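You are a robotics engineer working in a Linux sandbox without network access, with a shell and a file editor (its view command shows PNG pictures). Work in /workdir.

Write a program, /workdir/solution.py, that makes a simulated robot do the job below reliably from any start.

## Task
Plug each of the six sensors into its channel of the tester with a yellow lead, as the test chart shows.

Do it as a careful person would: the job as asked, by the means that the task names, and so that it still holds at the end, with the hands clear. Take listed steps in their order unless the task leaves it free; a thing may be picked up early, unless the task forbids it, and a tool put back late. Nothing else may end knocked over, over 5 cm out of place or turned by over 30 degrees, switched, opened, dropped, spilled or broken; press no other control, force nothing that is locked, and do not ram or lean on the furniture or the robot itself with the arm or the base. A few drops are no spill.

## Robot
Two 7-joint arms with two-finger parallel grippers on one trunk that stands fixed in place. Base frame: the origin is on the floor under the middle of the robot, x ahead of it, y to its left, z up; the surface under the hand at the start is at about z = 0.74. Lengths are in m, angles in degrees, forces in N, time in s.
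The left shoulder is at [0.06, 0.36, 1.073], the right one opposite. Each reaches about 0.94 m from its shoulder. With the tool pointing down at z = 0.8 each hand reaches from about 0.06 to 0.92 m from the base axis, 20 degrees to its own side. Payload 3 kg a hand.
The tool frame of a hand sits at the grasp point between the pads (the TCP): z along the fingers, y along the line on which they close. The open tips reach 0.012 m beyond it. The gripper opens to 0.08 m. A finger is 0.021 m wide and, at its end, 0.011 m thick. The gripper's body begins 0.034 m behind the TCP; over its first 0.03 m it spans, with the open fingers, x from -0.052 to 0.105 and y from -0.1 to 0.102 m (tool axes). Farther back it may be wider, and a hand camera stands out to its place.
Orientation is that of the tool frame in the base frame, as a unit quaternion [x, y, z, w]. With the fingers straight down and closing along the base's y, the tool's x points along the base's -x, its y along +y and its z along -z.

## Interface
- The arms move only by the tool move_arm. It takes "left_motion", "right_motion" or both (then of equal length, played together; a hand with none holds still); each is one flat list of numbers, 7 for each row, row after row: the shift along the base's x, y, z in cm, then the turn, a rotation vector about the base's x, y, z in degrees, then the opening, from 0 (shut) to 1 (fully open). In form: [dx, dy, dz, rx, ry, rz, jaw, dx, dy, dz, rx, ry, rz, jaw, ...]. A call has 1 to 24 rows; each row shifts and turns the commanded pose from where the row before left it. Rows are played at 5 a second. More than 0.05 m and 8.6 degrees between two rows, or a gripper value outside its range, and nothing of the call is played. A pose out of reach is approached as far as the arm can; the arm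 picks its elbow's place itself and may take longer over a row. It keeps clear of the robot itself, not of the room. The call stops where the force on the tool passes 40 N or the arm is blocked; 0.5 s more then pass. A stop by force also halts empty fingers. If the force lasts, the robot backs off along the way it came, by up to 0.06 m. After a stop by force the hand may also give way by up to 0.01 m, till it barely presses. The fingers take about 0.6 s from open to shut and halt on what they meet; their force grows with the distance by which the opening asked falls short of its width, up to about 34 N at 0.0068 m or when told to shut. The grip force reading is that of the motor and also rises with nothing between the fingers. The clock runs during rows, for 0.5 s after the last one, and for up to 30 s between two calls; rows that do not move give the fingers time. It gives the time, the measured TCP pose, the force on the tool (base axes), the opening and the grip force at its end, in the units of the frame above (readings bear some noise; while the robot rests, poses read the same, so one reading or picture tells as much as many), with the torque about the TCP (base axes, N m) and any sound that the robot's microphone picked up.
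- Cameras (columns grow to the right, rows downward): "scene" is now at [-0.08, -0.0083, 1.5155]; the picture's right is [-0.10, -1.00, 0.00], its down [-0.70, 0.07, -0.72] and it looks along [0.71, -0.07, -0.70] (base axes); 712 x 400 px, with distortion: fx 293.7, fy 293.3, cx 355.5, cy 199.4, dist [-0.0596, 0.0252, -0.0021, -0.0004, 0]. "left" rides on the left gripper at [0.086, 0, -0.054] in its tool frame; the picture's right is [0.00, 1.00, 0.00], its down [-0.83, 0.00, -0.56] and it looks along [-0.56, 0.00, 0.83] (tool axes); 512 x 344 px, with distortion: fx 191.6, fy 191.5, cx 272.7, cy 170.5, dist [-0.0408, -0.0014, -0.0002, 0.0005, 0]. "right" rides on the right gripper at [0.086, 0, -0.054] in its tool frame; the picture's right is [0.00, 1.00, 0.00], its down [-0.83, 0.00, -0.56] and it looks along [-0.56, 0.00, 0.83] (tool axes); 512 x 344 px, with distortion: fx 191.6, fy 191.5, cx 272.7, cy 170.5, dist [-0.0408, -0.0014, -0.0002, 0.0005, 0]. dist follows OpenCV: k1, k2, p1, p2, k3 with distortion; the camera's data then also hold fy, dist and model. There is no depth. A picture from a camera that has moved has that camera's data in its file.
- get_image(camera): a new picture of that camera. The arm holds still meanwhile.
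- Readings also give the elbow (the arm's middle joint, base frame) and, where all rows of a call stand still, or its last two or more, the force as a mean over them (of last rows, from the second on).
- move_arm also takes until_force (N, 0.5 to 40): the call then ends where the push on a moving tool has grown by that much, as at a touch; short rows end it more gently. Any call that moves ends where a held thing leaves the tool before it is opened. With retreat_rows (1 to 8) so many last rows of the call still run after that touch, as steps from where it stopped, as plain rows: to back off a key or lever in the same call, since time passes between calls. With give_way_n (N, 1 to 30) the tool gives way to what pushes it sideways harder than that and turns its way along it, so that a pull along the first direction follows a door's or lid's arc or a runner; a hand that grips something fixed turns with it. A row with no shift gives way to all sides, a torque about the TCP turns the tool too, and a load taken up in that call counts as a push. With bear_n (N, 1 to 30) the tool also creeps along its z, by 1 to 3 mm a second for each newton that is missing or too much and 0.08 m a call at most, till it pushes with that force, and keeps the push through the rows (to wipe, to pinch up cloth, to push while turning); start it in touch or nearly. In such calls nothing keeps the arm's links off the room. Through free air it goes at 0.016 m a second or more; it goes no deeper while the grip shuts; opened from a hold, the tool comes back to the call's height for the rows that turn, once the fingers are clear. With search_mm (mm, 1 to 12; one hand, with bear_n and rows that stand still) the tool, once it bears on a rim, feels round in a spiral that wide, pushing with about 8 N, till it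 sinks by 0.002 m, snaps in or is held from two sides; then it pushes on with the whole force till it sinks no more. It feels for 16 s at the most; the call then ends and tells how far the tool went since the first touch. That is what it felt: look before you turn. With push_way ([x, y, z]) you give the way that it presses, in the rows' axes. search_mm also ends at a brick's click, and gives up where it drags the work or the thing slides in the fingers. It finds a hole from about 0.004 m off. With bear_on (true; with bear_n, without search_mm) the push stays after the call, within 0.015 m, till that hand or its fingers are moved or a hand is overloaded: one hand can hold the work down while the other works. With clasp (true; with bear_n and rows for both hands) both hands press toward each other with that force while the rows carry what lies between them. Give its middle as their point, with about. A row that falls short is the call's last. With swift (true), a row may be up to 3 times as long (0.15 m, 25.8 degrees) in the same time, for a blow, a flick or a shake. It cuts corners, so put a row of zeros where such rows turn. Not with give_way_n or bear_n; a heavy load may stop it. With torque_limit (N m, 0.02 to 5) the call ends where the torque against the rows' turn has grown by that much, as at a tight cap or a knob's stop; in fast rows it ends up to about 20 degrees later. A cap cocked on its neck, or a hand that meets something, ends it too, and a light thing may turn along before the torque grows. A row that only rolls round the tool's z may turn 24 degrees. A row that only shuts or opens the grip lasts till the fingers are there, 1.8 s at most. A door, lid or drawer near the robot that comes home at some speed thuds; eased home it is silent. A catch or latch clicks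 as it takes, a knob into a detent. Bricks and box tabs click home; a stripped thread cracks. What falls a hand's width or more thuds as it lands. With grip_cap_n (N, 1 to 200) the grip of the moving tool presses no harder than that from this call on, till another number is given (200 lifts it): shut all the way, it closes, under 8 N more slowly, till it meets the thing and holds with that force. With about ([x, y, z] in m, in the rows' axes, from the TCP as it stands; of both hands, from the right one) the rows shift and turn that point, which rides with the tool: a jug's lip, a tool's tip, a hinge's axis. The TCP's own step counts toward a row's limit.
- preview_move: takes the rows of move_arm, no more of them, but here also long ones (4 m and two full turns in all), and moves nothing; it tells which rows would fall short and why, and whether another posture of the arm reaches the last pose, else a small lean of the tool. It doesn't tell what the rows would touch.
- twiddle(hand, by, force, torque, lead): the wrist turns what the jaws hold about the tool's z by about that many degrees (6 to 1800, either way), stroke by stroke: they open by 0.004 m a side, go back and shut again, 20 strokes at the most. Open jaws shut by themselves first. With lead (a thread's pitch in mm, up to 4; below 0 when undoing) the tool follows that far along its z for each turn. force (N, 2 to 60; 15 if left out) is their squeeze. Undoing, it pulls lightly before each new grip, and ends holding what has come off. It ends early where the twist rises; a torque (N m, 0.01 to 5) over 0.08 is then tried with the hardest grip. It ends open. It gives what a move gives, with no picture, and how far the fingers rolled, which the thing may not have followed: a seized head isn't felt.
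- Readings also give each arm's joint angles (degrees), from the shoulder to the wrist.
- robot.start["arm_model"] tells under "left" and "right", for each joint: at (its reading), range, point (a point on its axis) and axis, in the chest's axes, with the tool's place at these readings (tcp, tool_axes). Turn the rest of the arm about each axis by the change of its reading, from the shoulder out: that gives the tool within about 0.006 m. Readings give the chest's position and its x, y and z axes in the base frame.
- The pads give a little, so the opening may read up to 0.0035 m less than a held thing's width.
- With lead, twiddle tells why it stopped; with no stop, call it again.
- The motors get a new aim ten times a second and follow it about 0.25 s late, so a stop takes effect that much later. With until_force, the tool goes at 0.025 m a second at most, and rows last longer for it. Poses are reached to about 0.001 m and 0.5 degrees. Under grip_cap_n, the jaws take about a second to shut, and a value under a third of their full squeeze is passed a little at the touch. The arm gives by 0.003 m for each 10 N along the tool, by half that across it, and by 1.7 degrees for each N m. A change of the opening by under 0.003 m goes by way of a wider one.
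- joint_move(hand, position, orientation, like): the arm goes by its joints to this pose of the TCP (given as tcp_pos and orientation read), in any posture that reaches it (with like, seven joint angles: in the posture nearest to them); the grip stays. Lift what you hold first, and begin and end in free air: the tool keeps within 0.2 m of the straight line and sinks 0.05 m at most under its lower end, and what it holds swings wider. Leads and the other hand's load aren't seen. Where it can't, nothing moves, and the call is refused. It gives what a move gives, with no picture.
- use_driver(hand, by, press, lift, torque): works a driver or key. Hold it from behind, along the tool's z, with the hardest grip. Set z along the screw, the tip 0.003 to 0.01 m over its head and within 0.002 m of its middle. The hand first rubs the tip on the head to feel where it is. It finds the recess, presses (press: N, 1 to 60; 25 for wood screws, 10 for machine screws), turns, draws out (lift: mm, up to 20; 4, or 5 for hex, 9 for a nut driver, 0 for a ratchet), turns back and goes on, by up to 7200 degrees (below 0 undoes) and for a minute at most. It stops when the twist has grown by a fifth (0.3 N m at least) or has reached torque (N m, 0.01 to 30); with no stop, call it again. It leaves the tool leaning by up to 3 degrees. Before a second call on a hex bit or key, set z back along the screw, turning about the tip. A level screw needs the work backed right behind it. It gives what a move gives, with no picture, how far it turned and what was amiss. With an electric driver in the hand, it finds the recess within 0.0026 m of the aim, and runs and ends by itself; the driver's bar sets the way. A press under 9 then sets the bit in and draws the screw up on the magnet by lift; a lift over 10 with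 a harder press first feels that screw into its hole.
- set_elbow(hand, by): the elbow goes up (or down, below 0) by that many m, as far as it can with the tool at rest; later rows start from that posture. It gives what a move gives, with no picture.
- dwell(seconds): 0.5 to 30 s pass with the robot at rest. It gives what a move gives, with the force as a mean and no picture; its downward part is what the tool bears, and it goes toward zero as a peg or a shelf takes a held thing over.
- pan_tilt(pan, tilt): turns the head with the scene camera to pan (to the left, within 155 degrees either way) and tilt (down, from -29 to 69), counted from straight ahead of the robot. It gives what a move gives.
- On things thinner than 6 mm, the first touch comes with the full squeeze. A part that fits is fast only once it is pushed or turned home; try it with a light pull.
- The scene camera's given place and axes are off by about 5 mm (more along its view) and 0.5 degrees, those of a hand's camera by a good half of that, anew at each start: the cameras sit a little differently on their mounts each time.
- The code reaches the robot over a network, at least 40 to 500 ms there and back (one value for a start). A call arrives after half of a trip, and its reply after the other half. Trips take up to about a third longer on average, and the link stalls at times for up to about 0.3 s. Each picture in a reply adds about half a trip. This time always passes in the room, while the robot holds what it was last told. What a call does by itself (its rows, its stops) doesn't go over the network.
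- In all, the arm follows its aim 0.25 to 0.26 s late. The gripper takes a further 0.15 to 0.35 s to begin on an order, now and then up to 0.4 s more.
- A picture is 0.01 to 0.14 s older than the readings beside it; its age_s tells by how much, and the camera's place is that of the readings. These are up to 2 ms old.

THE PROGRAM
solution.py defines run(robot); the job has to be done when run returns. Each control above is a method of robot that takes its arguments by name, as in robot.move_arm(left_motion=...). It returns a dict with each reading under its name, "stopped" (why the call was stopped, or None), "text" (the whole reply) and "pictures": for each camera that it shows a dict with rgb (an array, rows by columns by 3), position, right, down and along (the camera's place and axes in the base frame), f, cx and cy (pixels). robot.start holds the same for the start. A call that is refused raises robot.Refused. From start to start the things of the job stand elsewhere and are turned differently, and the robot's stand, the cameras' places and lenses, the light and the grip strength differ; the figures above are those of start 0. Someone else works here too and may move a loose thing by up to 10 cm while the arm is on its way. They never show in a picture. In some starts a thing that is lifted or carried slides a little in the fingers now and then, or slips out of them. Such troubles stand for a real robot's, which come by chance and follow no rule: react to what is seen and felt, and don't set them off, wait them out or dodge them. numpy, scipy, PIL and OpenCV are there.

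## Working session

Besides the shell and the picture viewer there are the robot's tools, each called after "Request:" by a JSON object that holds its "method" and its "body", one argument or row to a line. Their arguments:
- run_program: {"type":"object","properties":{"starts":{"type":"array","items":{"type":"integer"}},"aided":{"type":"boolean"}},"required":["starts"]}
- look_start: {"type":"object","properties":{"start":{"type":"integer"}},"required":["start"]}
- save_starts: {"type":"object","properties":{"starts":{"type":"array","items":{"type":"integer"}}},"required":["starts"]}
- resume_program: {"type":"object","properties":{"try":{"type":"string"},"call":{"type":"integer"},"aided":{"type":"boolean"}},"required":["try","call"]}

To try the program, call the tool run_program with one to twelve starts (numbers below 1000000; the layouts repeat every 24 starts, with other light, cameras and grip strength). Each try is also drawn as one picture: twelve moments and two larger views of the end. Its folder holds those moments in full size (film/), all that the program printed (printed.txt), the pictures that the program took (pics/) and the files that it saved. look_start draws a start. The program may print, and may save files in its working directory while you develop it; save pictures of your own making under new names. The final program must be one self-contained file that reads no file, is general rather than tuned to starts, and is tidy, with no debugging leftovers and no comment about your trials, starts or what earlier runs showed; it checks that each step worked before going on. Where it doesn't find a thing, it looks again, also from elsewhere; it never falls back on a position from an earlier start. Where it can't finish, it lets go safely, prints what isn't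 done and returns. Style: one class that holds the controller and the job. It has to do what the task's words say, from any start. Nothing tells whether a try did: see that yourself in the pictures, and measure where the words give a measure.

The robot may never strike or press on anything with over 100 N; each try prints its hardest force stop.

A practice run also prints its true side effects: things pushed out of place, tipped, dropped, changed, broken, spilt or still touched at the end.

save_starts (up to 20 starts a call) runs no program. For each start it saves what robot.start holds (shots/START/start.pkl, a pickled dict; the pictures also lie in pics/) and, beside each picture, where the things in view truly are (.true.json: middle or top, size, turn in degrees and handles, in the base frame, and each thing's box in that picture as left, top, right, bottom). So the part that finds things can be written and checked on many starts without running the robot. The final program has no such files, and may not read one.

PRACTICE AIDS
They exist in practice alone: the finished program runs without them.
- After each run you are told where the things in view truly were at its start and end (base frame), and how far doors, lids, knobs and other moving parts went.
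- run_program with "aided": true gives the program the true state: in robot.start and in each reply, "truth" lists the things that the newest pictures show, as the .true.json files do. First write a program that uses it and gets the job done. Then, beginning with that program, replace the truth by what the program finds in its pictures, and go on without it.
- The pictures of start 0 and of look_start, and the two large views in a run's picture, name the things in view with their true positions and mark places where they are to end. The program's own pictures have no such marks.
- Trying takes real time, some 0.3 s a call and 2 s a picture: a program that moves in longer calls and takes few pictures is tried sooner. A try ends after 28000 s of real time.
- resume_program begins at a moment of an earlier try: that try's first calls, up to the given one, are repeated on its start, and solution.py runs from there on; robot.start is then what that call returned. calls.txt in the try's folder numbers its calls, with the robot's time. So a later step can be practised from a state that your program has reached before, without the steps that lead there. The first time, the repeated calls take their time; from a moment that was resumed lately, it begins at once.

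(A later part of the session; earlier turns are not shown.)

Request:
{"method": "run_program", "body": {
  "starts": [3529,3530,3531,3532,3533,3534,3535,3536,3537,3538,3539,3540],
  "aided": true
}}

```text
start 3529: the program ran to its end; ended at 1217 s after 529 calls; force stops 0; side effects: none; picture: runs/050_start3529/film.png
truly, at the start (base frame, m): test lead middle [0.719, 0.388, 0.743]; test plug middle [0.672, 0.278, 0.747], turned 97.0 degrees; test plug middle [0.719, 0.269, 0.747], turned -48.0 degrees; test lead middle [0.698, 0.297, 0.744]; test plug middle [0.667, 0.183, 0.747], turned 69.0 degrees; test plug middle [0.715, 0.181, 0.747], turned 91.0 degrees; test lead middle [0.841, 0.346, 0.743]; test plug middle [0.798, 0.234, 0.747], turned 87.0 degrees; test plug middle [0.845, 0.226, 0.747], turned 66.0 degrees; test lead middle [0.55, -0.361, 0.742]; test plug middle [0.578, -0.245, 0.747], turned -67.0 degrees; test plug middle [0.621, -0.265, 0.747], turned -47.0 degrees; test lead middle [0.679, -0.362, 0.743]; test plug middle [0.666, -0.244, 0.747], turned -89.0 degrees; test plug middle [0.714, -0.248, 0.747], turned -108.0 degrees; test lead middle [0.83, -0.391, 0.743]
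truly, at the end (base frame, m): test lead middle [0.746, -0.034, 0.859]; test plug middle [0.65, -0.054, 0.817], turned -90.0 degrees; test plug middle [0.78, 0.042, 0.817], turned -90.0 degrees; test lead middle [0.711, 0.033, 0.81]; test plug middle [0.65, 0.09, 0.817], turned -90.0 degrees; test plug middle [0.78, -0.006, 0.817], turned -91.0 degrees; test lead middle [0.686, 0.031, 0.837]; test plug middle [0.65, 0.043, 0.817], turned 180.0 degrees; test plug middle [0.78, 0.09, 0.817], turned 179.0 degrees; test lead middle [0.719, -0.099, 0.812]; test plug middle [0.65, -0.15, 0.817], turned 91.0 degrees; test plug middle [0.78, -0.054, 0.817], turned 92.0 degrees; test lead middle [0.718, -0.04, 0.814]; test plug middle [0.65, -0.006, 0.817], turned 90.0 degrees; test plug middle [0.78, -0.103, 0.817], turned 91.0 degrees; test lead middle [0.719, -0.103, 0.813]
207 !! FAULT 1 hung left
212 !! setback a plug slipped out of the left hand
553 !! FAULT 3 top5 left
570 !! setback a plug slipped out of the left hand
622 !! setback the hanging plug leans, and not away from the hand
893 !! setback something is in the way of the fingers
1005 !! FAULT 5 after right
1010 !! setback a plug slipped out of the right hand
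1092 !! setback the hanging plug leans, and not away from the hand
All six sensors are connected.

start 3530: the program ran to its end; ended at 1417 s after 606 calls; force stops 2, the hardest at 102 N; side effects: none; picture: runs/050_start3530/film.png
truly, at the start (base frame, m): test lead middle [0.569, 0.279, 0.743]; test plug middle [0.564, 0.159, 0.747], turned 105.0 degrees; test plug middle [0.611, 0.167, 0.747], turned 85.0 degrees; test lead middle [0.757, 0.339, 0.744]; test plug middle [0.69, 0.238, 0.747], turned 78.0 degrees; test plug middle [0.736, 0.223, 0.747], turned 68.0 degrees; test lead middle [0.781, 0.317, 0.744]; test plug middle [0.811, 0.198, 0.747], turned 9.0 degrees; test plug middle [0.855, 0.227, 0.747], turned 41.0 degrees; test lead middle [0.646, -0.394, 0.743]; test plug middle [0.592, -0.287, 0.747], turned -67.0 degrees; test plug middle [0.638, -0.274, 0.747], turned -90.0 degrees; test lead middle [0.72, -0.363, 0.743]; test plug middle [0.697, -0.241, 0.747], turned -62.0 degrees; test plug middle [0.746, -0.252, 0.747], turned -109.0 degrees; test lead middle [0.801, -0.381, 0.743]
truly, at the end (base frame, m): test lead middle [0.732, 0.081, 0.829]; test plug middle [0.65, 0.09, 0.818], turned -91.0 degrees; test plug middle [0.78, -0.006, 0.817], turned -95.0 degrees; test lead middle [0.716, 0.049, 0.813]; test plug middle [0.78, 0.089, 0.818], turned 87.0 degrees; test plug middle [0.65, 0.042, 0.817], turned 90.0 degrees; test lead middle [0.718, 0.006, 0.816]; test plug middle [0.65, -0.054, 0.817], turned -90.0 degrees; test plug middle [0.78, 0.042, 0.817], turned 179.0 degrees; test lead middle [0.718, -0.098, 0.812]; test plug middle [0.65, -0.15, 0.817], turned 90.0 degrees; test plug middle [0.78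, -0.054, 0.817], turned 90.0 degrees; test lead middle [0.717, -0.04, 0.814]; test plug middle [0.65, -0.006, 0.817], turned 89.0 degrees; test plug middle [0.78, -0.102, 0.817], turned 91.0 degrees; test lead middle [0.719, -0.102, 0.814]
191 !! FAULT 1 untrue left
271 !! setback the hanging plug leans, and not away from the hand
595 !! FAULT 3 top6 left
729 !! setback a plug doesn't go in
790 !! setback the hanging plug leans, and not away from the hand
1065 !! FAULT 5 hung left
1070 !! setback a plug slipped out of the left hand
1093 !! setback something is in the way of the fingers
1116 !! setback something is in the way of the fingers
1144 !! setback something is in the way of the fingers
1176 !! setback the fingers didn't get the plug
1203 !! setback the fingers didn't get the plug
1226 !! setback something is in the way of the fingers
1259 !! setback the fingers didn't get the plug
All six sensors are connected.

start 3531: the program ran to its end; ended at 1132 s after 492 calls; force stops 0; side effects: none; picture: runs/050_start3531/film.png
truly, at the start (base frame, m): test lead middle [0.662, 0.319, 0.744]; test plug middle [0.616, 0.203, 0.747], turned -35.0 degrees; test plug middle [0.663, 0.206, 0.747], turned 68.0 degrees; test lead middle [0.716, 0.323, 0.744]; test plug middle [0.7, 0.205, 0.747], turned -177.0 degrees; test plug middle [0.746, 0.208, 0.747], turned 174.0 degrees; test lead middle [0.854, 0.339, 0.743]; test plug middle [0.826, 0.223, 0.747], turned 94.0 degrees; test plug middle [0.874, 0.221, 0.747], turned 74.0 degrees; test lead middle [0.78, -0.443, 0.744]; test plug middle [0.725, -0.329, 0.747], turned 70.0 degrees; test plug middle [0.779, -0.331, 0.747], turned -72.0 degrees; test lead middle [0.675, -0.368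, 0.743]; test plug middle [0.673, -0.249, 0.747], turned -93.0 degrees; test plug middle [0.72, -0.258, 0.747], turned -115.0 degrees; test lead middle [0.818, -0.36, 0.743]
truly, at the end (base frame, m): test lead middle [0.72, 0.027, 0.86]; test plug middle [0.78, 0.09, 0.817], turned -91.0 degrees; test plug middle [0.65, 0.042, 0.817], turned -91.0 degrees; test lead middle [0.695, 0.003, 0.835]; test plug middle [0.65, 0.09, 0.817], turned -90.0 degrees; test plug middle [0.78, -0.006, 0.817], turned -91.0 degrees; test lead middle [0.688, 0.029, 0.859]; test plug middle [0.65, -0.054, 0.817], turned -90.0 degrees; test plug middle [0.779, 0.042, 0.817], turned -1.0 degrees; test lead middle [0.719, -0.102, 0.813]; test plug middle [0.651, -0.102, 0.817], turned 90.0 degrees; test plug middle [0.78, -0.15, 0.817], turned 91.0 degrees; test lead middle [0.718, -0.099, 0.812]; test plug middle [0.65, -0.15, 0.817], turned 90.0 degrees; test plug middle [0.78, -0.054, 0.817], turned 91.0 degrees; test lead middle [0.718, -0.044, 0.812]
247 !! FAULT 1 top4 left
252 !! setback a plug slipped out of the left hand
300 !! setback the hanging plug leans, and not away from the hand
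576 !! FAULT 3 untrue left
942 !! FAULT 5 top6 left
947 !! setback a plug slipped out of the left hand
999 !! setback the hanging plug leans, and not away from the hand
All six sensors are connected.

start 3532: the program ran to its end; ended at 972 s after 468 calls; force stops 0; side effects: none; picture: runs/050_start3532/film.png
truly, at the start (base frame, m): test lead middle [0.609, 0.318, 0.743]; test plug middle [0.594, 0.2, 0.747], turned 100.0 degrees; test plug middle [0.641, 0.203, 0.747], turned 80.0 degrees; test lead middle [0.726, 0.342, 0.743]; test plug middle [0.702, 0.225, 0.747], turned 96.0 degrees; test plug middle [0.75, 0.225, 0.747], turned 76.0 degrees; test lead middle [0.84, 0.305, 0.743]; test plug middle [0.863, 0.188, 0.747], turned 119.0 degrees; test plug middle [0.907, 0.206, 0.747], turned 99.0 degrees; test lead middle [0.619, -0.348, 0.743]; test plug middle [0.583, -0.234, 0.747], turned -78.0 degrees; test plug middle [0.631, -0.229, 0.747], turned -97.0 degrees; test lead middle [0.751, -0.341, 0.743]; test plug middle [0.697, -0.235, 0.747], turned -69.0 degrees; test plug middle [0.743, -0.222, 0.747], turned -88.0 degrees; test lead middle [0.886, -0.368, 0.743]
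truly, at the end (base frame, m): test lead middle [0.72, 0.036, 0.813]; test plug middle [0.65, 0.09, 0.817], turned -90.0 degrees; test plug middle [0.78, -0.007, 0.817], turned -90.0 degrees; test lead middle [0.722, -0.022, 0.815]; test plug middle [0.65, -0.054, 0.817], turned -91.0 degrees; test plug middle [0.78, 0.043, 0.817], turned -91.0 degrees; test lead middle [0.718, 0.043, 0.814]; test plug middle [0.65, 0.042, 0.817], turned -89.0 degrees; test plug middle [0.78, 0.09, 0.817], turned -89.0 degrees; test lead middle [0.718, -0.098, 0.81]; test plug middle [0.65, -0.15, 0.817], turned 90.0 degrees; test plug middle [0.78, -0.054, 0.817], turned 91.0 degrees; test lead middle [0.691, -0.085, 0.859]; test plug middle [0.65, -0.006, 0.817], turned 90.0 degrees; test plug middle [0.78, -0.102, 0.817], turned 91.0 degrees; test lead middle [0.72, -0.107, 0.816]
111 !! FAULT 0 low4 left
116 !! setback a plug slipped out of the left hand
408 !! FAULT 2 top2 right
413 !! setback a plug slipped out of the right hand
457 !! setback the hanging plug leans, and not away from the hand
702 !! FAULT 4 lifted right
706 !! setback a plug slipped out of the right hand
723 !! setback something is in the way of the fingers
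All six sensors are connected.

start 3533: the program ran to its end; ended at 1321 s after 634 calls; force stops 0; side effects: none; picture: runs/050_start3533/film.png
truly, at the start (base frame, m): test lead middle [0.625, 0.288, 0.743]; test plug middle [0.599, 0.171, 0.747], turned 95.0 degrees; test plug middle [0.647, 0.17, 0.747], turned 75.0 degrees; test lead middle [0.729, 0.291, 0.744]; test plug middle [0.689, 0.179, 0.747], turned 166.0 degrees; test plug middle [0.736, 0.171, 0.747], turned 159.0 degrees; test lead middle [0.784, 0.313, 0.744]; test plug middle [0.818, 0.198, 0.747], turned 127.0 degrees; test plug middle [0.86, 0.221, 0.747], turned 138.0 degrees; test lead middle [0.612, -0.381, 0.743]; test plug middle [0.599, -0.262, 0.747], turned -89.0 degrees; test plug middle [0.647, -0.267, 0.747], turned -108.0 degrees; test lead middle [0.781, -0.341, 0.743]; test plug middle [0.701, -0.252, 0.747], turned -54.0 degrees; test plug middle [0.743, -0.227, 0.747], turned -73.0 degrees; test lead middle [0.889, -0.359, 0.743]
truly, at the end (base frame, m): test lead middle [0.699, 0.034, 0.825]; test plug middle [0.649, 0.042, 0.818], turned 179.0 degrees; test plug middle [0.78, 0.09, 0.817], turned 179.0 degrees; test lead middle [0.7, 0.019, 0.825]; test plug middle [0.65, 0.09, 0.817], turned -91.0 degrees; test plug middle [0.78, -0.006, 0.818], turned -90.0 degrees; test lead middle [0.744, -0.039, 0.864]; test plug middle [0.78, 0.042, 0.817], turned 89.0 degrees; test plug middle [0.65, -0.054, 0.817], turned 90.0 degrees; test lead middle [0.719, -0.099, 0.813]; test plug middle [0.65, -0.15, 0.817], turned 90.0 degrees; test plug middle [0.78, -0.054, 0.817], turned 92.0 degrees; test lead middle [0.717, -0.039, 0.815]; test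 plug middle [0.65, -0.006, 0.817], turned 90.0 degrees; test plug middle [0.78, -0.102, 0.817], turned 91.0 degrees; test lead middle [0.731, -0.065, 0.891]
184 !! FAULT 1 hung left
188 !! setback a plug slipped out of the left hand
443 !! setback something is in the way of the fingers
467 !! setback something is in the way of the fingers
490 !! setback something is in the way of the fingers
569 !! FAULT 3 top5 left
573 !! setback a plug slipped out of the left hand
618 !! setback the hanging plug leans, and not away from the hand
863 !! setback something is in the way of the fingers
887 !! setback something is in the way of the fingers
909 !! setback something is in the way of the fingers
928 !! setback something is in the way of the fingers
953 !! setback something is in the way of the fingers
974 !! setback something is in the way of the fingers
993 !! setback something is in the way of the fingers
1018 !! setback something is in the way of the fingers
1039 !! setback something is in the way of the fingers
1138 !! FAULT 5 after right
1142 !! setback a plug slipped out of the right hand
1213 !! setback the hanging plug leans, and not away from the hand
All six sensors are connected.

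start 3534: the program ran to its end; ended at 1364 s after 604 calls; force stops 0; side effects: none; picture: runs/050_start3534/film.png
truly, at the start (base frame, m): test lead middle [0.602, 0.345, 0.743]; test plug middle [0.585, 0.226, 0.747], turned 100.0 degrees; test plug middle [0.633, 0.229, 0.747], turned 79.0 degrees; test lead middle [0.762, 0.313, 0.744]; test plug middle [0.681, 0.225, 0.747], turned 140.0 degrees; test plug middle [0.722, 0.2, 0.747], turned 177.0 degrees; test lead middle [0.788, 0.322, 0.746]; test plug middle [0.766, 0.198, 0.747], turned 88.0 degrees; test plug middle [0.812, 0.213, 0.747], turned 111.0 degrees; test lead middle [0.571, -0.4, 0.743]; test plug middle [0.61, -0.287, 0.747], turned -97.0 degrees; test plug middle [0.651, -0.311, 0.747], turned -126.0 degrees; test lead middle [0.689, -0.343, 0.743]; test plug middle [0.698, -0.224, 0.747], turned -100.0 degrees; test plug middle [0.744, -0.237, 0.747], turned -119.0 degrees; test lead middle [0.835, -0.395, 0.743]
truly, at the end (base frame, m): test lead middle [0.719, 0.037, 0.813]; test plug middle [0.65, 0.09, 0.817], turned -90.0 degrees; test plug middle [0.78, -0.007, 0.818], turned -90.0 degrees; test lead middle [0.733, 0.021, 0.865]; test plug middle [0.78, 0.09, 0.817], turned 90.0 degrees; test plug middle [0.651, 0.042, 0.818], turned 90.0 degrees; test lead middle [0.727, -0.038, 0.83]; test plug middle [0.65, -0.054, 0.817], turned -90.0 degrees; test plug middle [0.78, 0.042, 0.817], turned -90.0 degrees; test lead middle [0.717, -0.097, 0.811]; test plug middle [0.65, -0.15, 0.817], turned 90.0 degrees; test plug middle [0.78, -0.053, 0.817], turned 90.0 degrees; test lead middle [0.741, -0.019, 0.845]; test plug middle [0.65, -0.006, 0.817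], turned 90.0 degrees; test plug middle [0.78, -0.102, 0.817], turned 91.0 degrees; test lead middle [0.695, -0.169, 0.873]
120 !! FAULT 0 low6 left
125 !! setback a plug slipped out of the left hand
432 !! FAULT 2 top4 right
437 !! setback a plug slipped out of the right hand
489 !! setback the hanging plug leans, and not away from the hand
752 !! FAULT 4 untrue right
831 !! setback the hanging plug leans, and not away from the hand
959 !! setback something is in the way of the fingers
1126 !! setback a plug doesn't go in
1185 !! setback the hanging plug wasn't caught
1210 !! setback the hanging plug leans, and not away from the hand
1244 !! setback the hanging plug wasn't caught
All six sensors are connected.

start 3535: the program ran to its end; ended at 1140 s after 487 calls; force stops 0; side effects: none; picture: runs/050_start3535/film.png
truly, at the start (base frame, m): test lead middle [0.624, 0.328, 0.743]; test plug middle [0.614, 0.209, 0.747], turned 89.0 degrees; test plug middle [0.662, 0.215, 0.747], turned 96.0 degrees; test lead middle [0.639, 0.243, 0.744]; test plug middle [0.684, 0.132, 0.747], turned 81.0 degrees; test plug middle [0.724, 0.158, 0.747], turned 23.0 degrees; test lead middle [0.79, 0.32, 0.743]; test plug middle [0.767, 0.202, 0.747], turned 97.0 degrees; test plug middle [0.815, 0.203, 0.747], turned 76.0 degrees; test lead middle [0.648, -0.411, 0.743]; test plug middle [0.616, -0.296, 0.747], turned -80.0 degrees; test plug middle [0.664, -0.293, 0.747], turned -99.0 degrees; test lead middle [0.732, -0.341, 0.743]; test plug middle [0.699, -0.226, 0.747], turned -80.0 degrees; test plug middle [0.747, -0.223, 0.747], turned -99.0 degrees; test lead middle [0.871, -0.334, 0.743]
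truly, at the end (base frame, m): test lead middle [0.719, 0.01, 0.84]; test plug middle [0.78, 0.089, 0.817], turned 89.0 degrees; test plug middle [0.65, 0.042, 0.817], turned 0.0 degrees; test lead middle [0.717, -0.026, 0.816]; test plug middle [0.649, -0.054, 0.817], turned -90.0 degrees; test plug middle [0.78, 0.042, 0.817], turned -91.0 degrees; test lead middle [0.718, 0.037, 0.813]; test plug middle [0.65, 0.09, 0.817], turned -90.0 degrees; test plug middle [0.78, -0.006, 0.817], turned -91.0 degrees; test lead middle [0.7, -0.088, 0.834]; test plug middle [0.65, -0.15, 0.817], turned 90.0 degrees; test plug middle [0.78, -0.054, 0.818], turned 91.0 degrees; test lead middle [0.717, -0.038, 0.814]; test plug middle [0.65, -0.006, 0.817], turned 90.0 degrees; test plug middle [0.78, -0.103, 0.817], turned 90.0 degrees; test lead middle [0.736, -0.097, 0.858]
156 !! FAULT 0 after left
161 !! setback a plug slipped out of the left hand
515 !! FAULT 2 low4 left
520 !! setback a plug slipped out of the left hand
851 !! FAULT 4 top2 right
856 !! setback a plug slipped out of the right hand
All six sensors are connected.

start 3536: the program ran to its end; ended at 1087 s after 461 calls; force stops 0; side effects: none; picture: runs/050_start3536/film.png
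truly, at the start (base frame, m): test lead middle [0.566, 0.335, 0.743]; test plug middle [0.585, 0.217, 0.747], turned 90.0 degrees; test plug middle [0.63, 0.234, 0.747], turned 85.0 degrees; test lead middle [0.782, 0.289, 0.743]; test plug middle [0.708, 0.195, 0.747], turned 69.0 degrees; test plug middle [0.751, 0.174, 0.747], turned 49.0 degrees; test lead middle [0.866, 0.335, 0.743]; test plug middle [0.835, 0.219, 0.747], turned 93.0 degrees; test plug middle [0.883, 0.216, 0.747], turned 73.0 degrees; test lead middle [0.603, -0.37, 0.743]; test plug middle [0.576, -0.253, 0.747], turned -82.0 degrees; test plug middle [0.624, -0.252, 0.747], turned -101.0 degrees; test lead middle [0.753, -0.34, 0.743]; test plug middle [0.682, -0.25, 0.747], turned -50.0 degrees; test plug middle [0.72, -0.221, 0.747], turned 97.0 degrees; test lead middle [0.842, -0.384, 0.743]
truly, at the end (base frame, m): test lead middle [0.715, 0.036, 0.816]; test plug middle [0.65, 0.09, 0.817], turned -90.0 degrees; test plug middle [0.78, -0.006, 0.817], turned -91.0 degrees; test lead middle [0.718, -0.019, 0.814]; test plug middle [0.65, -0.054, 0.817], turned -90.0 degrees; test plug middle [0.78, 0.042, 0.817], turned -91.0 degrees; test lead middle [0.72, 0.041, 0.815]; test plug middle [0.651, 0.042, 0.818], turned -90.0 degrees; test plug middle [0.78, 0.09, 0.817], turned -91.0 degrees; test lead middle [0.692, -0.17, 0.857]; test plug middle [0.651, -0.102, 0.818], turned -90.0 degrees; test plug middle [0.78, -0.151, 0.817], turned -89.0 degrees; test lead middle [0.719, -0.099, 0.812]; test plug middle [0.65, -0.15, 0.817], turned 90.0 degrees; test plug middle [0.78, -0.054, 0.817], turned 92.0 degrees; test lead middle [0.717, -0.039, 0.812]
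76 !! FAULT 0 lifted right
81 !! setback a plug slipped out of the right hand
419 !! FAULT 2 low6 left
424 !! setback a plug slipped out of the left hand
762 !! FAULT 4 top4 right
766 !! setback a plug slipped out of the right hand
821 !! setback the hanging plug leans, and not away from the hand
All six sensors are connected.

start 3537: the program ran to its end; ended at 2046 s after 950 calls; force stops 0; side effects: none; picture: runs/050_start3537/film.png
truly, at the start (base frame, m): test lead middle [0.654, 0.288, 0.743]; test plug middle [0.58, 0.194, 0.747], turned 70.0 degrees; test plug middle [0.623, 0.172, 0.747], turned 49.0 degrees; test lead middle [0.74, 0.296, 0.743]; test plug middle [0.722, 0.178, 0.747], turned 99.0 degrees; test plug middle [0.77, 0.18, 0.747], turned 79.0 degrees; test lead middle [0.908, 0.324, 0.743]; test plug middle [0.867, 0.212, 0.747], turned 88.0 degrees; test plug middle [0.915, 0.205, 0.747], turned 68.0 degrees; test lead middle [0.674, -0.35, 0.744]; test plug middle [0.599, -0.259, 0.747], turned -158.0 degrees; test plug middle [0.64, -0.235, 0.747], turned -163.0 degrees; test lead middle [0.719, -0.356, 0.744]; test plug middle [0.703, -0.235, 0.747], turned -83.0 degrees; test plug middle [0.749, -0.244, 0.747], turned 159.0 degrees; test lead middle [0.835, -0.393, 0.743]
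truly, at the end (base frame, m): test lead middle [0.719, 0.038, 0.813]; test plug middle [0.65, 0.09, 0.817], turned -90.0 degrees; test plug middle [0.78, -0.006, 0.817], turned -91.0 degrees; test lead middle [0.72, -0.024, 0.814]; test plug middle [0.65, -0.054, 0.817], turned -90.0 degrees; test plug middle [0.78, 0.042, 0.817], turned -91.0 degrees; test lead middle [0.701, -0.159, 0.829]; test plug middle [0.65, -0.102, 0.817], turned 0.0 degrees; test plug middle [0.78, -0.15, 0.817], turned 1.0 degrees; test lead middle [0.686, 0.09, 0.873]; test plug middle [0.651, 0.042, 0.817], turned 90.0 degrees; test plug middle [0.78, 0.09, 0.817], turned 180.0 degrees; test lead middle [0.727, -0.021, 0.828]; test plug middle [0.65, -0.006, 0.817], turned 180.0 degrees; test plug middle [0.78, -0.102, 0.817], turned 91.0 degrees; test lead middle [0.718, -0.099, 0.811]
114 !! FAULT 0 top6 right
119 !! setback a plug slipped out of the right hand
177 !! setback the hanging plug leans, and not away from the hand
216 !! setback the hanging plug wasn't caught
249 !! setback the hanging plug wasn't caught
282 !! setback the hanging plug wasn't caught
314 !! setback the hanging plug wasn't caught
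348 !! setback the hanging plug wasn't caught
652 !! FAULT 2 hung right
656 !! setback a plug slipped out of the right hand
714 !! setback the hanging plug leans, and not away from the hand
750 !! setback an arm can't get to its place
1025 !! setback the hanging plug leans, and not away from the hand
1062 !! setback the hanging plug wasn't caught
1126 !! FAULT 4 top5 right
1131 !! setback a plug slipped out of the right hand
1188 !! setback the hanging plug wasn't found
1225 !! setback the hanging plug wasn't found
1261 !! setback the hanging plug wasn't found
1323 !! setback the fingers didn't get the plug
1548 !! setback the hanging plug leans, and not away from the hand
1588 !! setback the hanging plug wasn't caught
1611 !! setback the hanging plug wasn't caught
1635 !! setback the hanging plug leans, and not away from the hand
1660 !! setback the hanging plug wasn't caught
1684 !! setback the hanging plug wasn't caught
1734 !! setback the plug isn't where it was
1805 !! setback the hanging plug leans, and not away from the hand
1841 !! setback the hanging plug wasn't caught
1919 !! setback the hanging plug leans, and not away from the hand
All six sensors are connected.

start 3538: the program ran to its end; ended at 958 s after 463 calls; force stops 0; side effects: none; picture: runs/050_start3538/film.png
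truly, at the start (base frame, m): test lead middle [0.603, 0.297, 0.743]; test plug middle [0.588, 0.178, 0.747], turned 100.0 degrees; test plug middle [0.636, 0.181, 0.747], turned 80.0 degrees; test lead middle [0.683, 0.329, 0.743]; test plug middle [0.708, 0.212, 0.747], turned 120.0 degrees; test plug middle [0.752, 0.232, 0.747], turned 100.0 degrees; test lead middle [0.785, 0.295, 0.743]; test plug middle [0.824, 0.182, 0.747], turned 127.0 degrees; test plug middle [0.865, 0.206, 0.747], turned 106.0 degrees; test lead middle [0.607, -0.334, 0.743]; test plug middle [0.587, -0.216, 0.747], turned -86.0 degrees; test plug middle [0.635, -0.218, 0.747], turned -105.0 degrees; test lead middle [0.709, -0.384, 0.744]; test plug middle [0.693, -0.263, 0.747], turned -59.0 degrees; test plug middle [0.739, -0.272, 0.747], turned -90.0 degrees; test lead middle [0.758, -0.361, 0.743]
truly, at the end (base frame, m): test lead middle [0.696, -0.009, 0.845]; test plug middle [0.65, 0.09, 0.817], turned -90.0 degrees; test plug middle [0.78, -0.006, 0.817], turned -91.0 degrees; test lead middle [0.719, 0.002, 0.856]; test plug middle [0.78, 0.09, 0.817], turned -180.0 degrees; test plug middle [0.65, 0.042, 0.817], turned 0.0 degrees; test lead middle [0.715, -0.014, 0.818]; test plug middle [0.65, -0.054, 0.817], turned -90.0 degrees; test plug middle [0.78, 0.042, 0.817], turned -92.0 degrees; test lead middle [0.719, -0.098, 0.812]; test plug middle [0.65, -0.15, 0.817], turned 91.0 degrees; test plug middle [0.78, -0.054, 0.817], turned 90.0 degrees; test lead middle [0.718, -0.102, 0.814]; test plug middle [0.65, -0.102, 0.817], turned 90.0 degrees; test plug middle [0.78, -0.15, 0.817], turned 92.0 degrees; test lead middle [0.72, -0.032, 0.814]
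223 !! FAULT 1 top2 left
227 !! setback a plug slipped out of the left hand
271 !! setback the hanging plug leans, and not away from the hand
522 !! FAULT 3 lifted left
526 !! setback a plug slipped out of the left hand
821 !! FAULT 5 low6 right
826 !! setback a plug slipped out of the right hand
All six sensors are connected.

start 3539: the program ran to its end; ended at 1074 s after 483 calls; force stops 0; side effects: none; picture: runs/050_start3539/film.png
truly, at the start (base frame, m): test lead middle [0.59, 0.322, 0.743]; test plug middle [0.591, 0.202, 0.747], turned 108.0 degrees; test plug middle [0.638, 0.212, 0.747], turned 88.0 degrees; test lead middle [0.713, 0.336, 0.744]; test plug middle [0.704, 0.216, 0.747], turned 34.0 degrees; test plug middle [0.751, 0.222, 0.747], turned 56.0 degrees; test lead middle [0.786, 0.303, 0.743]; test plug middle [0.804, 0.186, 0.747], turned 104.0 degrees; test plug middle [0.85, 0.2, 0.747], turned -178.0 degrees; test lead middle [0.635, -0.37, 0.743]; test plug middle [0.593, -0.258, 0.747], turned -75.0 degrees; test plug middle [0.64, -0.251, 0.747], turned -95.0 degrees; test lead middle [0.686, -0.313, 0.743]; test plug middle [0.688, -0.19, 0.747], turned -173.0 degrees; test plug middle [0.73, -0.213, 0.747], turned -114.0 degrees; test lead middle [0.796, -0.378, 0.743]
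truly, at the end (base frame, m): test lead middle [0.705, 0.029, 0.823]; test plug middle [0.65, 0.09, 0.817], turned -90.0 degrees; test plug middle [0.78, -0.005, 0.818], turned -91.0 degrees; test lead middle [0.717, -0.02, 0.819]; test plug middle [0.651, -0.054, 0.817], turned -89.0 degrees; test plug middle [0.78, 0.043, 0.817], turned -91.0 degrees; test lead middle [0.695, 0.036, 0.845]; test plug middle [0.65, 0.042, 0.817], turned -90.0 degrees; test plug middle [0.78, 0.089, 0.818], turned -89.0 degrees; test lead middle [0.719, -0.035, 0.811]; test plug middle [0.65, -0.006, 0.817], turned 90.0 degrees; test plug middle [0.78, -0.102, 0.817], turned 91.0 degrees; test lead middle [0.716, -0.091, 0.812]; test plug middle [0.65, -0.15, 0.817], turned 90.0 degrees; test plug middle [0.78, -0.053, 0.817], turned 91.0 degrees; test lead middle [0.731, -0.089, 0.88]
152 !! FAULT 0 after left
157 !! setback a plug slipped out of the left hand
488 !! FAULT 2 low4 left
492 !! setback a plug slipped out of the left hand
776 !! FAULT 4 top2 right
780 !! setback a plug slipped out of the right hand
825 !! setback the hanging plug leans, and not away from the hand
All six sensors are connected.

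start 3540: the program ran to its end; ended at 1219 s after 553 calls; force stops 0; side effects: none; picture: runs/050_start3540/film.png
truly, at the start (base frame, m): test lead middle [0.664, 0.307, 0.744]; test plug middle [0.578, 0.224, 0.747], turned -14.0 degrees; test plug middle [0.617, 0.197, 0.747], turned 14.0 degrees; test lead middle [0.731, 0.327, 0.745]; test plug middle [0.696, 0.212, 0.747], turned -27.0 degrees; test plug middle [0.742, 0.208, 0.747], turned -161.0 degrees; test lead middle [0.791, 0.282, 0.744]; test plug middle [0.804, 0.163, 0.747], turned 154.0 degrees; test plug middle [0.85, 0.177, 0.747], turned -175.0 degrees; test lead middle [0.641, -0.366, 0.744]; test plug middle [0.573, -0.267, 0.747], turned 12.0 degrees; test plug middle [0.617, -0.249, 0.747], turned -31.0 degrees; test lead middle [0.715, -0.367, 0.744]; test plug middle [0.71, -0.248, 0.747], turned -28.0 degrees; test plug middle [0.757, -0.255, 0.747], turned 175.0 degrees; test lead middle [0.811, -0.363, 0.743]
truly, at the end (base frame, m): test lead middle [0.703, 0.026, 0.823]; test plug middle [0.65, 0.09, 0.817], turned -90.0 degrees; test plug middle [0.78, -0.006, 0.817], turned -91.0 degrees; test lead middle [0.725, 0.004, 0.87]; test plug middle [0.78, 0.09, 0.817], turned 89.0 degrees; test plug middle [0.65, 0.041, 0.817], turned 0.0 degrees; test lead middle [0.698, 0.016, 0.845]; test plug middle [0.65, -0.054, 0.817], turned -90.0 degrees; test plug middle [0.78, 0.042, 0.817], turned -91.0 degrees; test lead middle [0.718, -0.096, 0.809]; test plug middle [0.651, -0.15, 0.818], turned 91.0 degrees; test plug middle [0.78, -0.053, 0.817], turned 91.0 degrees; test lead middle [0.739, -0.021, 0.854]; test plug middle [0.65, -0.006, 0.818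], turned 91.0 degrees; test plug middle [0.78, -0.101, 0.818], turned 91.0 degrees; test lead middle [0.699, -0.165, 0.84]
109 !! FAULT 0 low4 left
114 !! setback a plug slipped out of the left hand
409 !! FAULT 2 top2 right
414 !! setback a plug slipped out of the right hand
457 !! setback the hanging plug leans, and not away from the hand
706 !! FAULT 4 lifted right
711 !! setback a plug slipped out of the right hand
726 !! setback something is in the way of the fingers
743 !! setback something is in the way of the fingers
953 !! setback a plug doesn't go in
All six sensors are connected.
```

```bash
cd /workdir; grep -n "stop\|force" runs/050_start3530/log.txt | grep -v "by_force" | cut -c1-330 | head -30; echo; grep -n "stopped\|force" runs/050_start3530/calls.txt | head
```

```text
76: 129.6   >> the right tool went since the first touch: [0.0002, -0.0005, -0.0069] | heard: snap | stopped in row 3 (right hand): it sank and bears again, or is held from two sides; the commanded pose is now the measured one
89: 159.2   >> the left tool went since the first touch: [-0.0003, 0.0, -0.0063] | heard: snap | stopped in row 3 (left hand): it sank and bears again, or is held from two sides; the commanded pose is now the measured one
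191: 349.0   >> the left tool went since the first touch: [0.0001, -0.001, -0.0064] | heard: snap | stopped in row 3 (left hand): it sank and bears again, or is held from two sides; the commanded pose is now the measured one
206: 379.9   >> the right tool went since the first touch: [-0.0001, 0.0, -0.0067] | heard: snap | stopped in row 3 (right hand): it sank and bears again, or is held from two sides; the commanded pose is now the measured one
260: 471.0   >> the right tool went since the first touch: [0.0002, -0.0006, -0.0065] | heard: snap | stopped in row 3 (right hand): it sank and bears again, or is held from two sides; the commanded pose is now the measured one
274: 505.3   >> the left tool went since the first touch: [-0.0009, 0.0004, -0.0062] | heard: snap | stopped in row 3 (left hand): it sank and bears again, or is held from two sides; the commanded pose is now the measured one
327: 604.2   >> stopped in row 4 (left hand): the force on the tool passed its limit at 45 N (the readings are from after the stop); the commanded pose is now the measured one
329: 614.3   >> the left tool went since the first touch: [-0.0029, 0.0221, -0.0222] | heard: thud, thud | stopped in row 3 (left hand): the force on the tool passed its limit at 102 N (the readings are from after the stop); the commanded pose is now the measured one
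431: 873.5   >> the left tool went since the first touch: [-0.0001, -0.0021, -0.0062] | heard: snap | stopped in row 3 (left hand): it sank and bears again, or is held from two sides; the commanded pose is now the measured one
445: 904.6   >> the right tool went since the first touch: [-0.0003, -0.0001, -0.0063] | heard: snap | stopped in row 3 (right hand): it sank and bears again, or is held from two sides; the commanded pose is now the measured one
497:1002.0   >> the right tool went since the first touch: [0.0003, -0.0005, -0.0065] | heard: snap | stopped in row 3 (right hand): it sank and bears again, or is held from two sides; the commanded pose is now the measured one
510:1030.0   >> the left tool went since the first touch: [0.0, 0.0, -0.0069] | heard: snap | stopped in row 3 (left hand): it sank and bears again, or is held from two sides; the commanded pose is now the measured one
546:1093.1   >> stopped in row 4 (left hand): the force on the tool changed by as much as was asked; the commanded pose now lies on the row's line, as far along as the tool got
561:1115.8   >> stopped in row 4 (left hand): the force on the tool changed by as much as was asked; the commanded pose now lies on the row's line, as far along as the tool got
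577:1143.7   >> stopped in row 10 (left hand): the force on the tool changed by as much as was asked; the commanded pose now lies on the row's line, as far along as the tool got
625:1226.0   >> stopped in row 4 (left hand): the force on the tool changed by as much as was asked; the commanded pose now lies on the row's line, as far along as the tool got
697:1365.3   >> the left tool went since the first touch: [-0.0012, -0.0057, -0.005] | stopped in row 3 (left hand): it sank and bears again, or is held from two sides; the commanded pose is now the measured one
711:1396.2   >> the right tool went since the first touch: [-0.0003, 0.0002, -0.0062] | heard: snap | stopped in row 3 (right hand): it sank and bears again, or is held from two sides; the commanded pose is now the measured one
```

```bash
cd /workdir; sed -n 308,365p runs/050_start3530/log.txt | cut -c1-260; sed -n 685,705p runs/050_start3530/log.txt | cut -c1-260
```

```text
 567.9 hanging [0.6526 0.249  0.9394] 22.44316461700234 [-0.0142 -0.0052 -0.9999]
 571.0    moved {'r': [0.603, 0.228, 0.946, -22.298, 65.922, -0.166]} [[1.0, 0.0, 0.0]] [[36, 42, 15, 89, -120, 32, -55]]
 571.0   pic 56 right [([0.652, 0.248, 0.939], -67.0, 1), ([0.661, 0.176, 1.296], 90.0, 59)]
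 571.0 hanging [0.6528 0.2493 0.939 ] 21.707675973030874 0.9520901296286729 [-0.0158 -0.0053 -0.9999]
 574.9    moved {'r': [0.649, 0.248, 0.944, -22.136, 65.76, -0.169]} [[1.0, 1.0, -1.0]] [[36, 51, 15, 75, -115, 29, -64]]
 577.3 shut right 0.0127 42.7
 577.3   pic 57 right [([0.652, 0.249, 0.938], -68.0, 1), ([0.661, 0.176, 1.296], 89.0, 59)]
 577.3 HELD right true-mine [-0.6 -0.6 -1. ] tilt 1 yaw -68.0
 577.3 == advance 1 9 ['left', 'right'] [] left {'left': {'tip': array([-0.0223, -0.    ,  0.0261]), 'tilt': 59.0, 'square': True, 'yaw': 114.6756648057428, 'tries': 1}, 'right': {'tip': array([-0.0259,  0.    ,  0.0155]), 'tilt': 66.95307005432778, 'square': 
 585.0    moved {'l': [0.661, 0.26, 1.27, 234.924, -0.151, 0.207], 'r': [0.599, 0.219, 0.96, -0.192, 65.918, -0.125]} [[1.0, 0.0, -0.0], [-1.0, -1.0, 1.0]] [[15, 11, -6, 75, 1, 94, 64], [42, 42, 16, 87, -99, 54, -60]]
 588.5    moved {'l': [0.66, 0.29, 1.251, 269.941, 59.078, -0.433], 'r': [0.599, 0.22, 0.96, -0.255, 65.918, -0.029]} [[-0.0, 0.0, 1.0], [-1.0, 0.0, 0.0]] [[-2, 9, -9, 92, 59, 94, 75], [42, 42, 16, 87, -99, 54, -60]]
 590.0    moved {'l': [0.742, 0.27, 1.219, 270.331, 59.038, 0.092], 'r': [0.599, 0.22, 1.021, 0.317, 66.014, -0.067]} [[2.0, 0.0, -1.0], [-1.0, 1.0, 1.0]] [[1, 25, -12, 75, 63, 94, 77], [41, 37, 17, 87, -94, 55, -66]]
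 592.6    moved {'l': [0.769, 0.082, 1.071, 270.15, 58.967, 0.101], 'r': [0.611, 0.002, 1.001, 0.0, 66.173, 0.0]} [[-1.0, -0.0, 0.0], [1.0, 0.0, -2.0]] [[13, 36, -4, 79, 66, 70, 73], [29, 15, 9, 121, -113, 39, -46]]
 594.9    moved {'l': [0.78, 0.052, 0.876, 269.678, 59.077, 0.089], 'r': [0.621, 0.002, 0.913, 0.0, 66.331, 0.0]} [[-1.0, -1.0, 1.0], [0.0, -0.0, 0.0]] [[14, 55, -2, 72, 72, 63, 61], [30, 26, 9, 118, -122, 44, -36]]
 594.9 !! FAULT 3 top6 left
 599.6   pic 58 left [([0.624, 0.002, 0.908], -90.0, 1)]
 599.6 HELD left true-mine [  0.1   7.2 -28.6] tilt 16 yaw -87.0
 601.3    moved {'l': [0.783, 0.059, 0.853, 270.38, 58.787, 0.344]} [[3.0, 7.0, 5.0]] [[14, 58, -1, 71, 72, 62, 59]]
 602.8    moved {'l': [0.784, 0.056, 0.853, 270.177, 58.787, 0.644]} [[3.0, 3.0, 14.0]] [[14, 58, -1, 70, 72, 62, 59]]
 604.2   >> stopped in row 4 (left hand): the force on the tool passed its limit at 45 N (the readings are from after the stop); the commanded pose is now the measured one
 606.1    moved {'l': [0.784, 0.059, 0.852, 270.347, 58.97, 1.107]} [[4.0, 6.0, 12.0]] [[13, 58, -1, 71, 72, 61, 59]]
 614.3   >> the left tool went since the first touch: [-0.0029, 0.0221, -0.0222] | heard: thud, thud | stopped in row 3 (left hand): the force on the tool passed its limit at 102 N (the readings are from after the stop); the commanded pose is now the measured 
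 616.2 insert left 1 0 0 [  2.4  22.5 -15.9]
 618.1    moved {'l': [0.781, 0.082, 0.843, 270.482, 59.729, -0.463]} [[-2.0, 6.0, -12.0]] [[10, 58, 1, 72, 71, 63, 58]]
 619.2    moved {'l': [0.78, 0.07, 0.85, 269.898, 58.715, 0.15]} [[-0.0, -0.0, 2.0]] [[12, 57, 0, 72, 70, 62, 59]]
 620.5    moved {'l': [0.78, 0.07, 0.837, 269.779, 59.148, -0.061]} [[0.0, -1.0, -0.0]] [[11, 59, 1, 71, 71, 62, 58]]
 622.7    moved {'l': [0.78, 0.041, 0.837, 270.071, 58.746, -0.04]} [[0.0, 0.0, -1.0]] [[14, 60, 2, 69, 71, 60, 60]]
 624.2    moved {'l': [0.78, 0.053, 0.838, 270.141, 59.148, -0.08]} [[-0.0, -0.0, 0.0]] [[12, 59, 2, 70, 71, 61, 59]]
 642.5   >> the left tool went since the first touch: [-0.0062, -0.0039, -0.0043]
 642.5 insert left 1 1 0 [ -5.4  -2.7 -17.8]
 644.6    moved {'l': [0.773, 0.05, 0.851, 269.903, 58.787, -0.503]} [[-2.0, -0.0, -5.0]] [[12, 56, 3, 73, 69, 60, 60]]
 646.1    moved {'l': [0.781, 0.072, 0.847, 269.859, 58.786, 0.08]} [[1.0, 1.0, -0.0]] [[10, 57, 3, 72, 69, 61, 59]]
 648.1    moved {'l': [0.796, 0.051, 0.837, 270.392, 59.258, -0.13]} [[-1.0, -2.0, -0.0]] [[11, 63, 3, 64, 68, 61, 62]]
 650.2    moved {'l': [0.768, 0.055, 0.839, 269.89, 58.897, -0.031]} [[-1.0, 2.0, 1.0]] [[11, 57, 4, 75, 70, 59, 58]]
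 651.7    moved {'l': [0.78, 0.052, 0.837, 269.89, 58.897, -0.031]} [[0.0, -1.0, -1.0]] [[11, 60, 4, 70, 69, 60, 60]]
 652.8    moved {'l': [0.781, 0.052, 0.837, 269.89, 58.897, -0.031]} [[0.0, -1.0, -0.0]] [[11, 60, 4, 70, 69, 60, 60]]
 671.1   >> the left tool went since the first touch: [-0.0009, 0.0001, -0.0013]
 671.1 insert left 1 2 0 [ -0.   -0.4 -17.4]
 673.0    moved {'l': [0.779, 0.052, 0.851, 270.0, 59.51, 0.0]} [[-1.0, -1.0, -4.0]] [[10, 58, 6, 72, 68, 59, 60]]
 673.9    moved {'l': [0.78, 0.052, 0.847, 269.941, 59.078, -0.433]} [[-1.0, -1.0, -0.0]] [[10, 58, 5, 71, 67, 59, 61]]
 675.5    moved {'l': [0.765, 0.048, 0.836, 269.93, 59.108, 0.04]} [[0.0, 0.0, -1.0]] [[10, 57, 6, 75, 69, 57, 58]]
 677.6    moved {'l': [0.792, 0.049, 0.839, 269.93, 59.108, 0.04]} [[-1.0, 1.0, 1.0]] [[10, 62, 5, 66, 66, 60, 62]]
 679.1    moved {'l': [0.781, 0.048, 0.838, 270.512, 58.606, 0.084]} [[1.0, 0.0, 0.0]] [[10, 59, 6, 70, 67, 58, 60]]
 697.2   >> the left tool went since the first touch: [0.0076, 0.0006, -0.0047]
 697.2 insert left 1 3 0 [  8.8  -4.4 -17.8]
 699.3    moved {'l': [0.787, 0.045, 0.853, 270.141, 59.007, -0.08]} [[-2.0, -3.0, -3.0]] [[10, 59, 7, 68, 66, 59, 62]]
 700.4    moved {'l': [0.781, 0.054, 0.848, 269.709, 58.967, -0.021]} [[1.0, 1.0, 0.0]] [[9, 58, 7, 71, 66, 59, 61]]
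 702.2    moved {'l': [0.779, 0.075, 0.838, 270.251, 59.038, -0.049]} [[-1.0, -0.0, -0.0]] [[7, 58, 7, 73, 66, 59, 59]]
 704.4    moved {'l': [0.78, 0.045, 0.837, 269.669, 59.038, -0.092]} [[-0.0, -0.0, -0.0]] [[9, 60, 8, 70, 66, 58, 60]]
 705.9    moved {'l': [0.781, 0.058, 0.837, 270.212, 58.967, -0.12]} [[1.0, 1.0, -1.0]] [[8, 59, 7, 71, 66, 58, 60]]
 724.2   >> the left tool went since the first touch: [0.0003, -0.0056, -0.0002]
 724.2 insert left 1 4 0 [  1.4   0.1 -16.5]
 726.1    moved {'l': [0.78, 0.051, 0.851, 269.387, 59.62, 0.071]} [[-1.0, -1.0, -4.0]] [[8, 59, 9, 71, 64, 59, 61]]
 727.6    moved {'l': [0.781, 0.072, 0.846, 269.96, 59.078, -0.071]} [[1.0, 1.0, -1.0]] [[6, 58, 9, 72, 64, 59, 60]]
 729.4    moved {'l': [0.781, 0.052, 0.906, 270.212, 58.967, -0.12]} [[0.0, -1.0, 0.0]] [[7, 52, 9, 74, 64, 59, 64]]
 729.4 !! setback a plug doesn't go in
 729.4 == advance 1 9 ['left', 'right'] [] left {'left': {'tip': array([-0.0223, -0.    ,  0.0261]), 'tilt': 59.0, 'square': False, 'yaw': 114.6756648057428, 'tries': 1}, 'right': {'tip': array([-0.0259,  0.    ,  0.0155]), 'tilt': 66.95307005432778, 'square':
 730.5    moved {'l': [0.78, 0.054, 0.877, 270.291, 59.108, 0.021], 'r': [0.62, 0.002, 0.913, 0.0, 66.173, 0.0]} [[0.0, 2.0, 1.0], [-0.0, 0.0, 0.0]] [[7, 55, 9, 73, 64, 58, 62], [30, 26, 9, 118, -122, 44, -36]]
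1335.2   pic 104 right [([0.661, 0.178, 1.3], -91.0, 70), ([0.649, 0.254, 0.941], 79.0, 1)]
1335.2 HELD right true-mine [-1.2  0.  -0.8] tilt 1 yaw 79.0
1335.2 == advance 0 7 ['left', 'right'] [] left {'left': {'tip': array([-0.0232,  0.    ,  0.026 ]), 'tilt': 59.0, 'square': True, 'yaw': 115.16208130496295, 'tries': 1}, 'right': {'tip': array([-0.0246,  0.    ,  0.0161]), 'tilt': 67.24547985631686, 'square':
1342.8    moved {'l': [0.661, 0.259, 1.27, 234.924, 0.256, -0.004], 'r': [0.601, 0.219, 0.963, -0.192, 66.172, -0.125]} [[1.0, -1.0, 0.0], [1.0, -1.0, 1.0]] [[0, 12, 11, 74, -2, 94, 66], [39, 43, 20, 87, -101, 56, -61]]
1346.3    moved {'l': [0.66, 0.291, 1.25, 269.96, 58.716, -0.071], 'r': [0.599, 0.221, 0.961, 0.124, 65.76, -0.192]} [[0.0, 1.0, 0.0], [-1.0, 1.0, -0.0]] [[-17, 9, 7, 92, 56, 92, 75], [39, 43, 20, 87, -100, 56, -61]]
1348.0    moved {'l': [0.74, 0.27, 1.22, 269.96, 59.078, -0.071], 'r': [0.599, 0.22, 1.02, 0.129, 66.172, 0.221]} [[-0.0, -0.0, -0.0], [-1.0, -1.0, -0.0]] [[-17, 25, 12, 76, 54, 89, 79], [38, 38, 21, 88, -97, 56, -66]]
1350.6    moved {'l': [0.77, 0.129, 1.072, 270.171, 59.258, -0.191], 'r': [0.611, 0.049, 1.004, 0.062, 65.76, -0.096]} [[-1.0, -1.0, 1.0], [-0.0, -1.0, 1.0]] [[-5, 35, 16, 81, 55, 68, 74], [28, 19, 15, 115, -108, 43, -51]]
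1352.9    moved {'l': [0.783, 0.102, 0.875, 270.031, 58.676, -0.11], 'r': [0.622, 0.051, 0.912, -0.35, 66.331, -0.092]} [[2.0, 2.0, -1.0], [1.0, 1.0, -1.0]] [[-2, 55, 16, 76, 56, 58, 62], [29, 31, 14, 112, -118, 47, -41]]
1352.9   pic 105 left [([0.782, 0.094, 0.868], 89.0, 11), ([0.626, 0.051, 0.907], 91.0, 1)]
1352.9 HELD left true-mine [-0.6  2.7  1.6] tilt 11 yaw 89.0
1354.5    moved {'l': [0.778, 0.1, 0.849, 269.909, 59.258, 0.332]} [[-3.0, 0.0, 0.0]] [[-2, 57, 17, 76, 57, 56, 59]]
1355.7    moved {'l': [0.781, 0.099, 0.84, 269.951, 59.038, -0.251]} [[1.0, -0.0, -0.0]] [[-2, 59, 17, 74, 57, 57, 60]]
1365.3   >> the left tool went since the first touch: [-0.0012, -0.0057, -0.005] | stopped in row 3 (left hand): it sank and bears again, or is held from two sides; the commanded pose is now the measured one
1367.2   >> heard: snap
1367.2 insert left 0 0 1 [  0.4  -5.3 -11.7]
1371.6    moved {'l': [0.781, 0.155, 0.824, 270.047, 60.454, -1.528]} [[-0.0, 0.0, -12.0]] [[-6, 60, 16, 74, 56, 61, 58]]
1373.9    moved {'l': [0.782, 0.214, 0.95, 269.758, 60.277, -1.546]} [[1.0, -1.0, -0.0]] [[-11, 47, 15, 78, 54, 70, 64]]
1382.9    moved {'l': [0.549, 0.35, 1.1, 90.02, 14.13, 0.161]} [[-1.0, 0.0, 0.0]] [[-7, -11, 12, 126, -13, 66, -79]]
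1382.9 == advance 0 7 ['right'] [0] left {'left': None, 'right': {'tip': array([-0.0246,  0.    ,  0.0161]), 'tilt': 67.24547985631686, 'square': True, 'yaw': 90, 'tries': 0}}
1382.9   pic 106 right [([0.626, 0.051, 0.907], 90.0, 1)]
1382.9 HELD right true-mine [-1.3  0.4 -1.4] tilt 1 yaw 90.0
```

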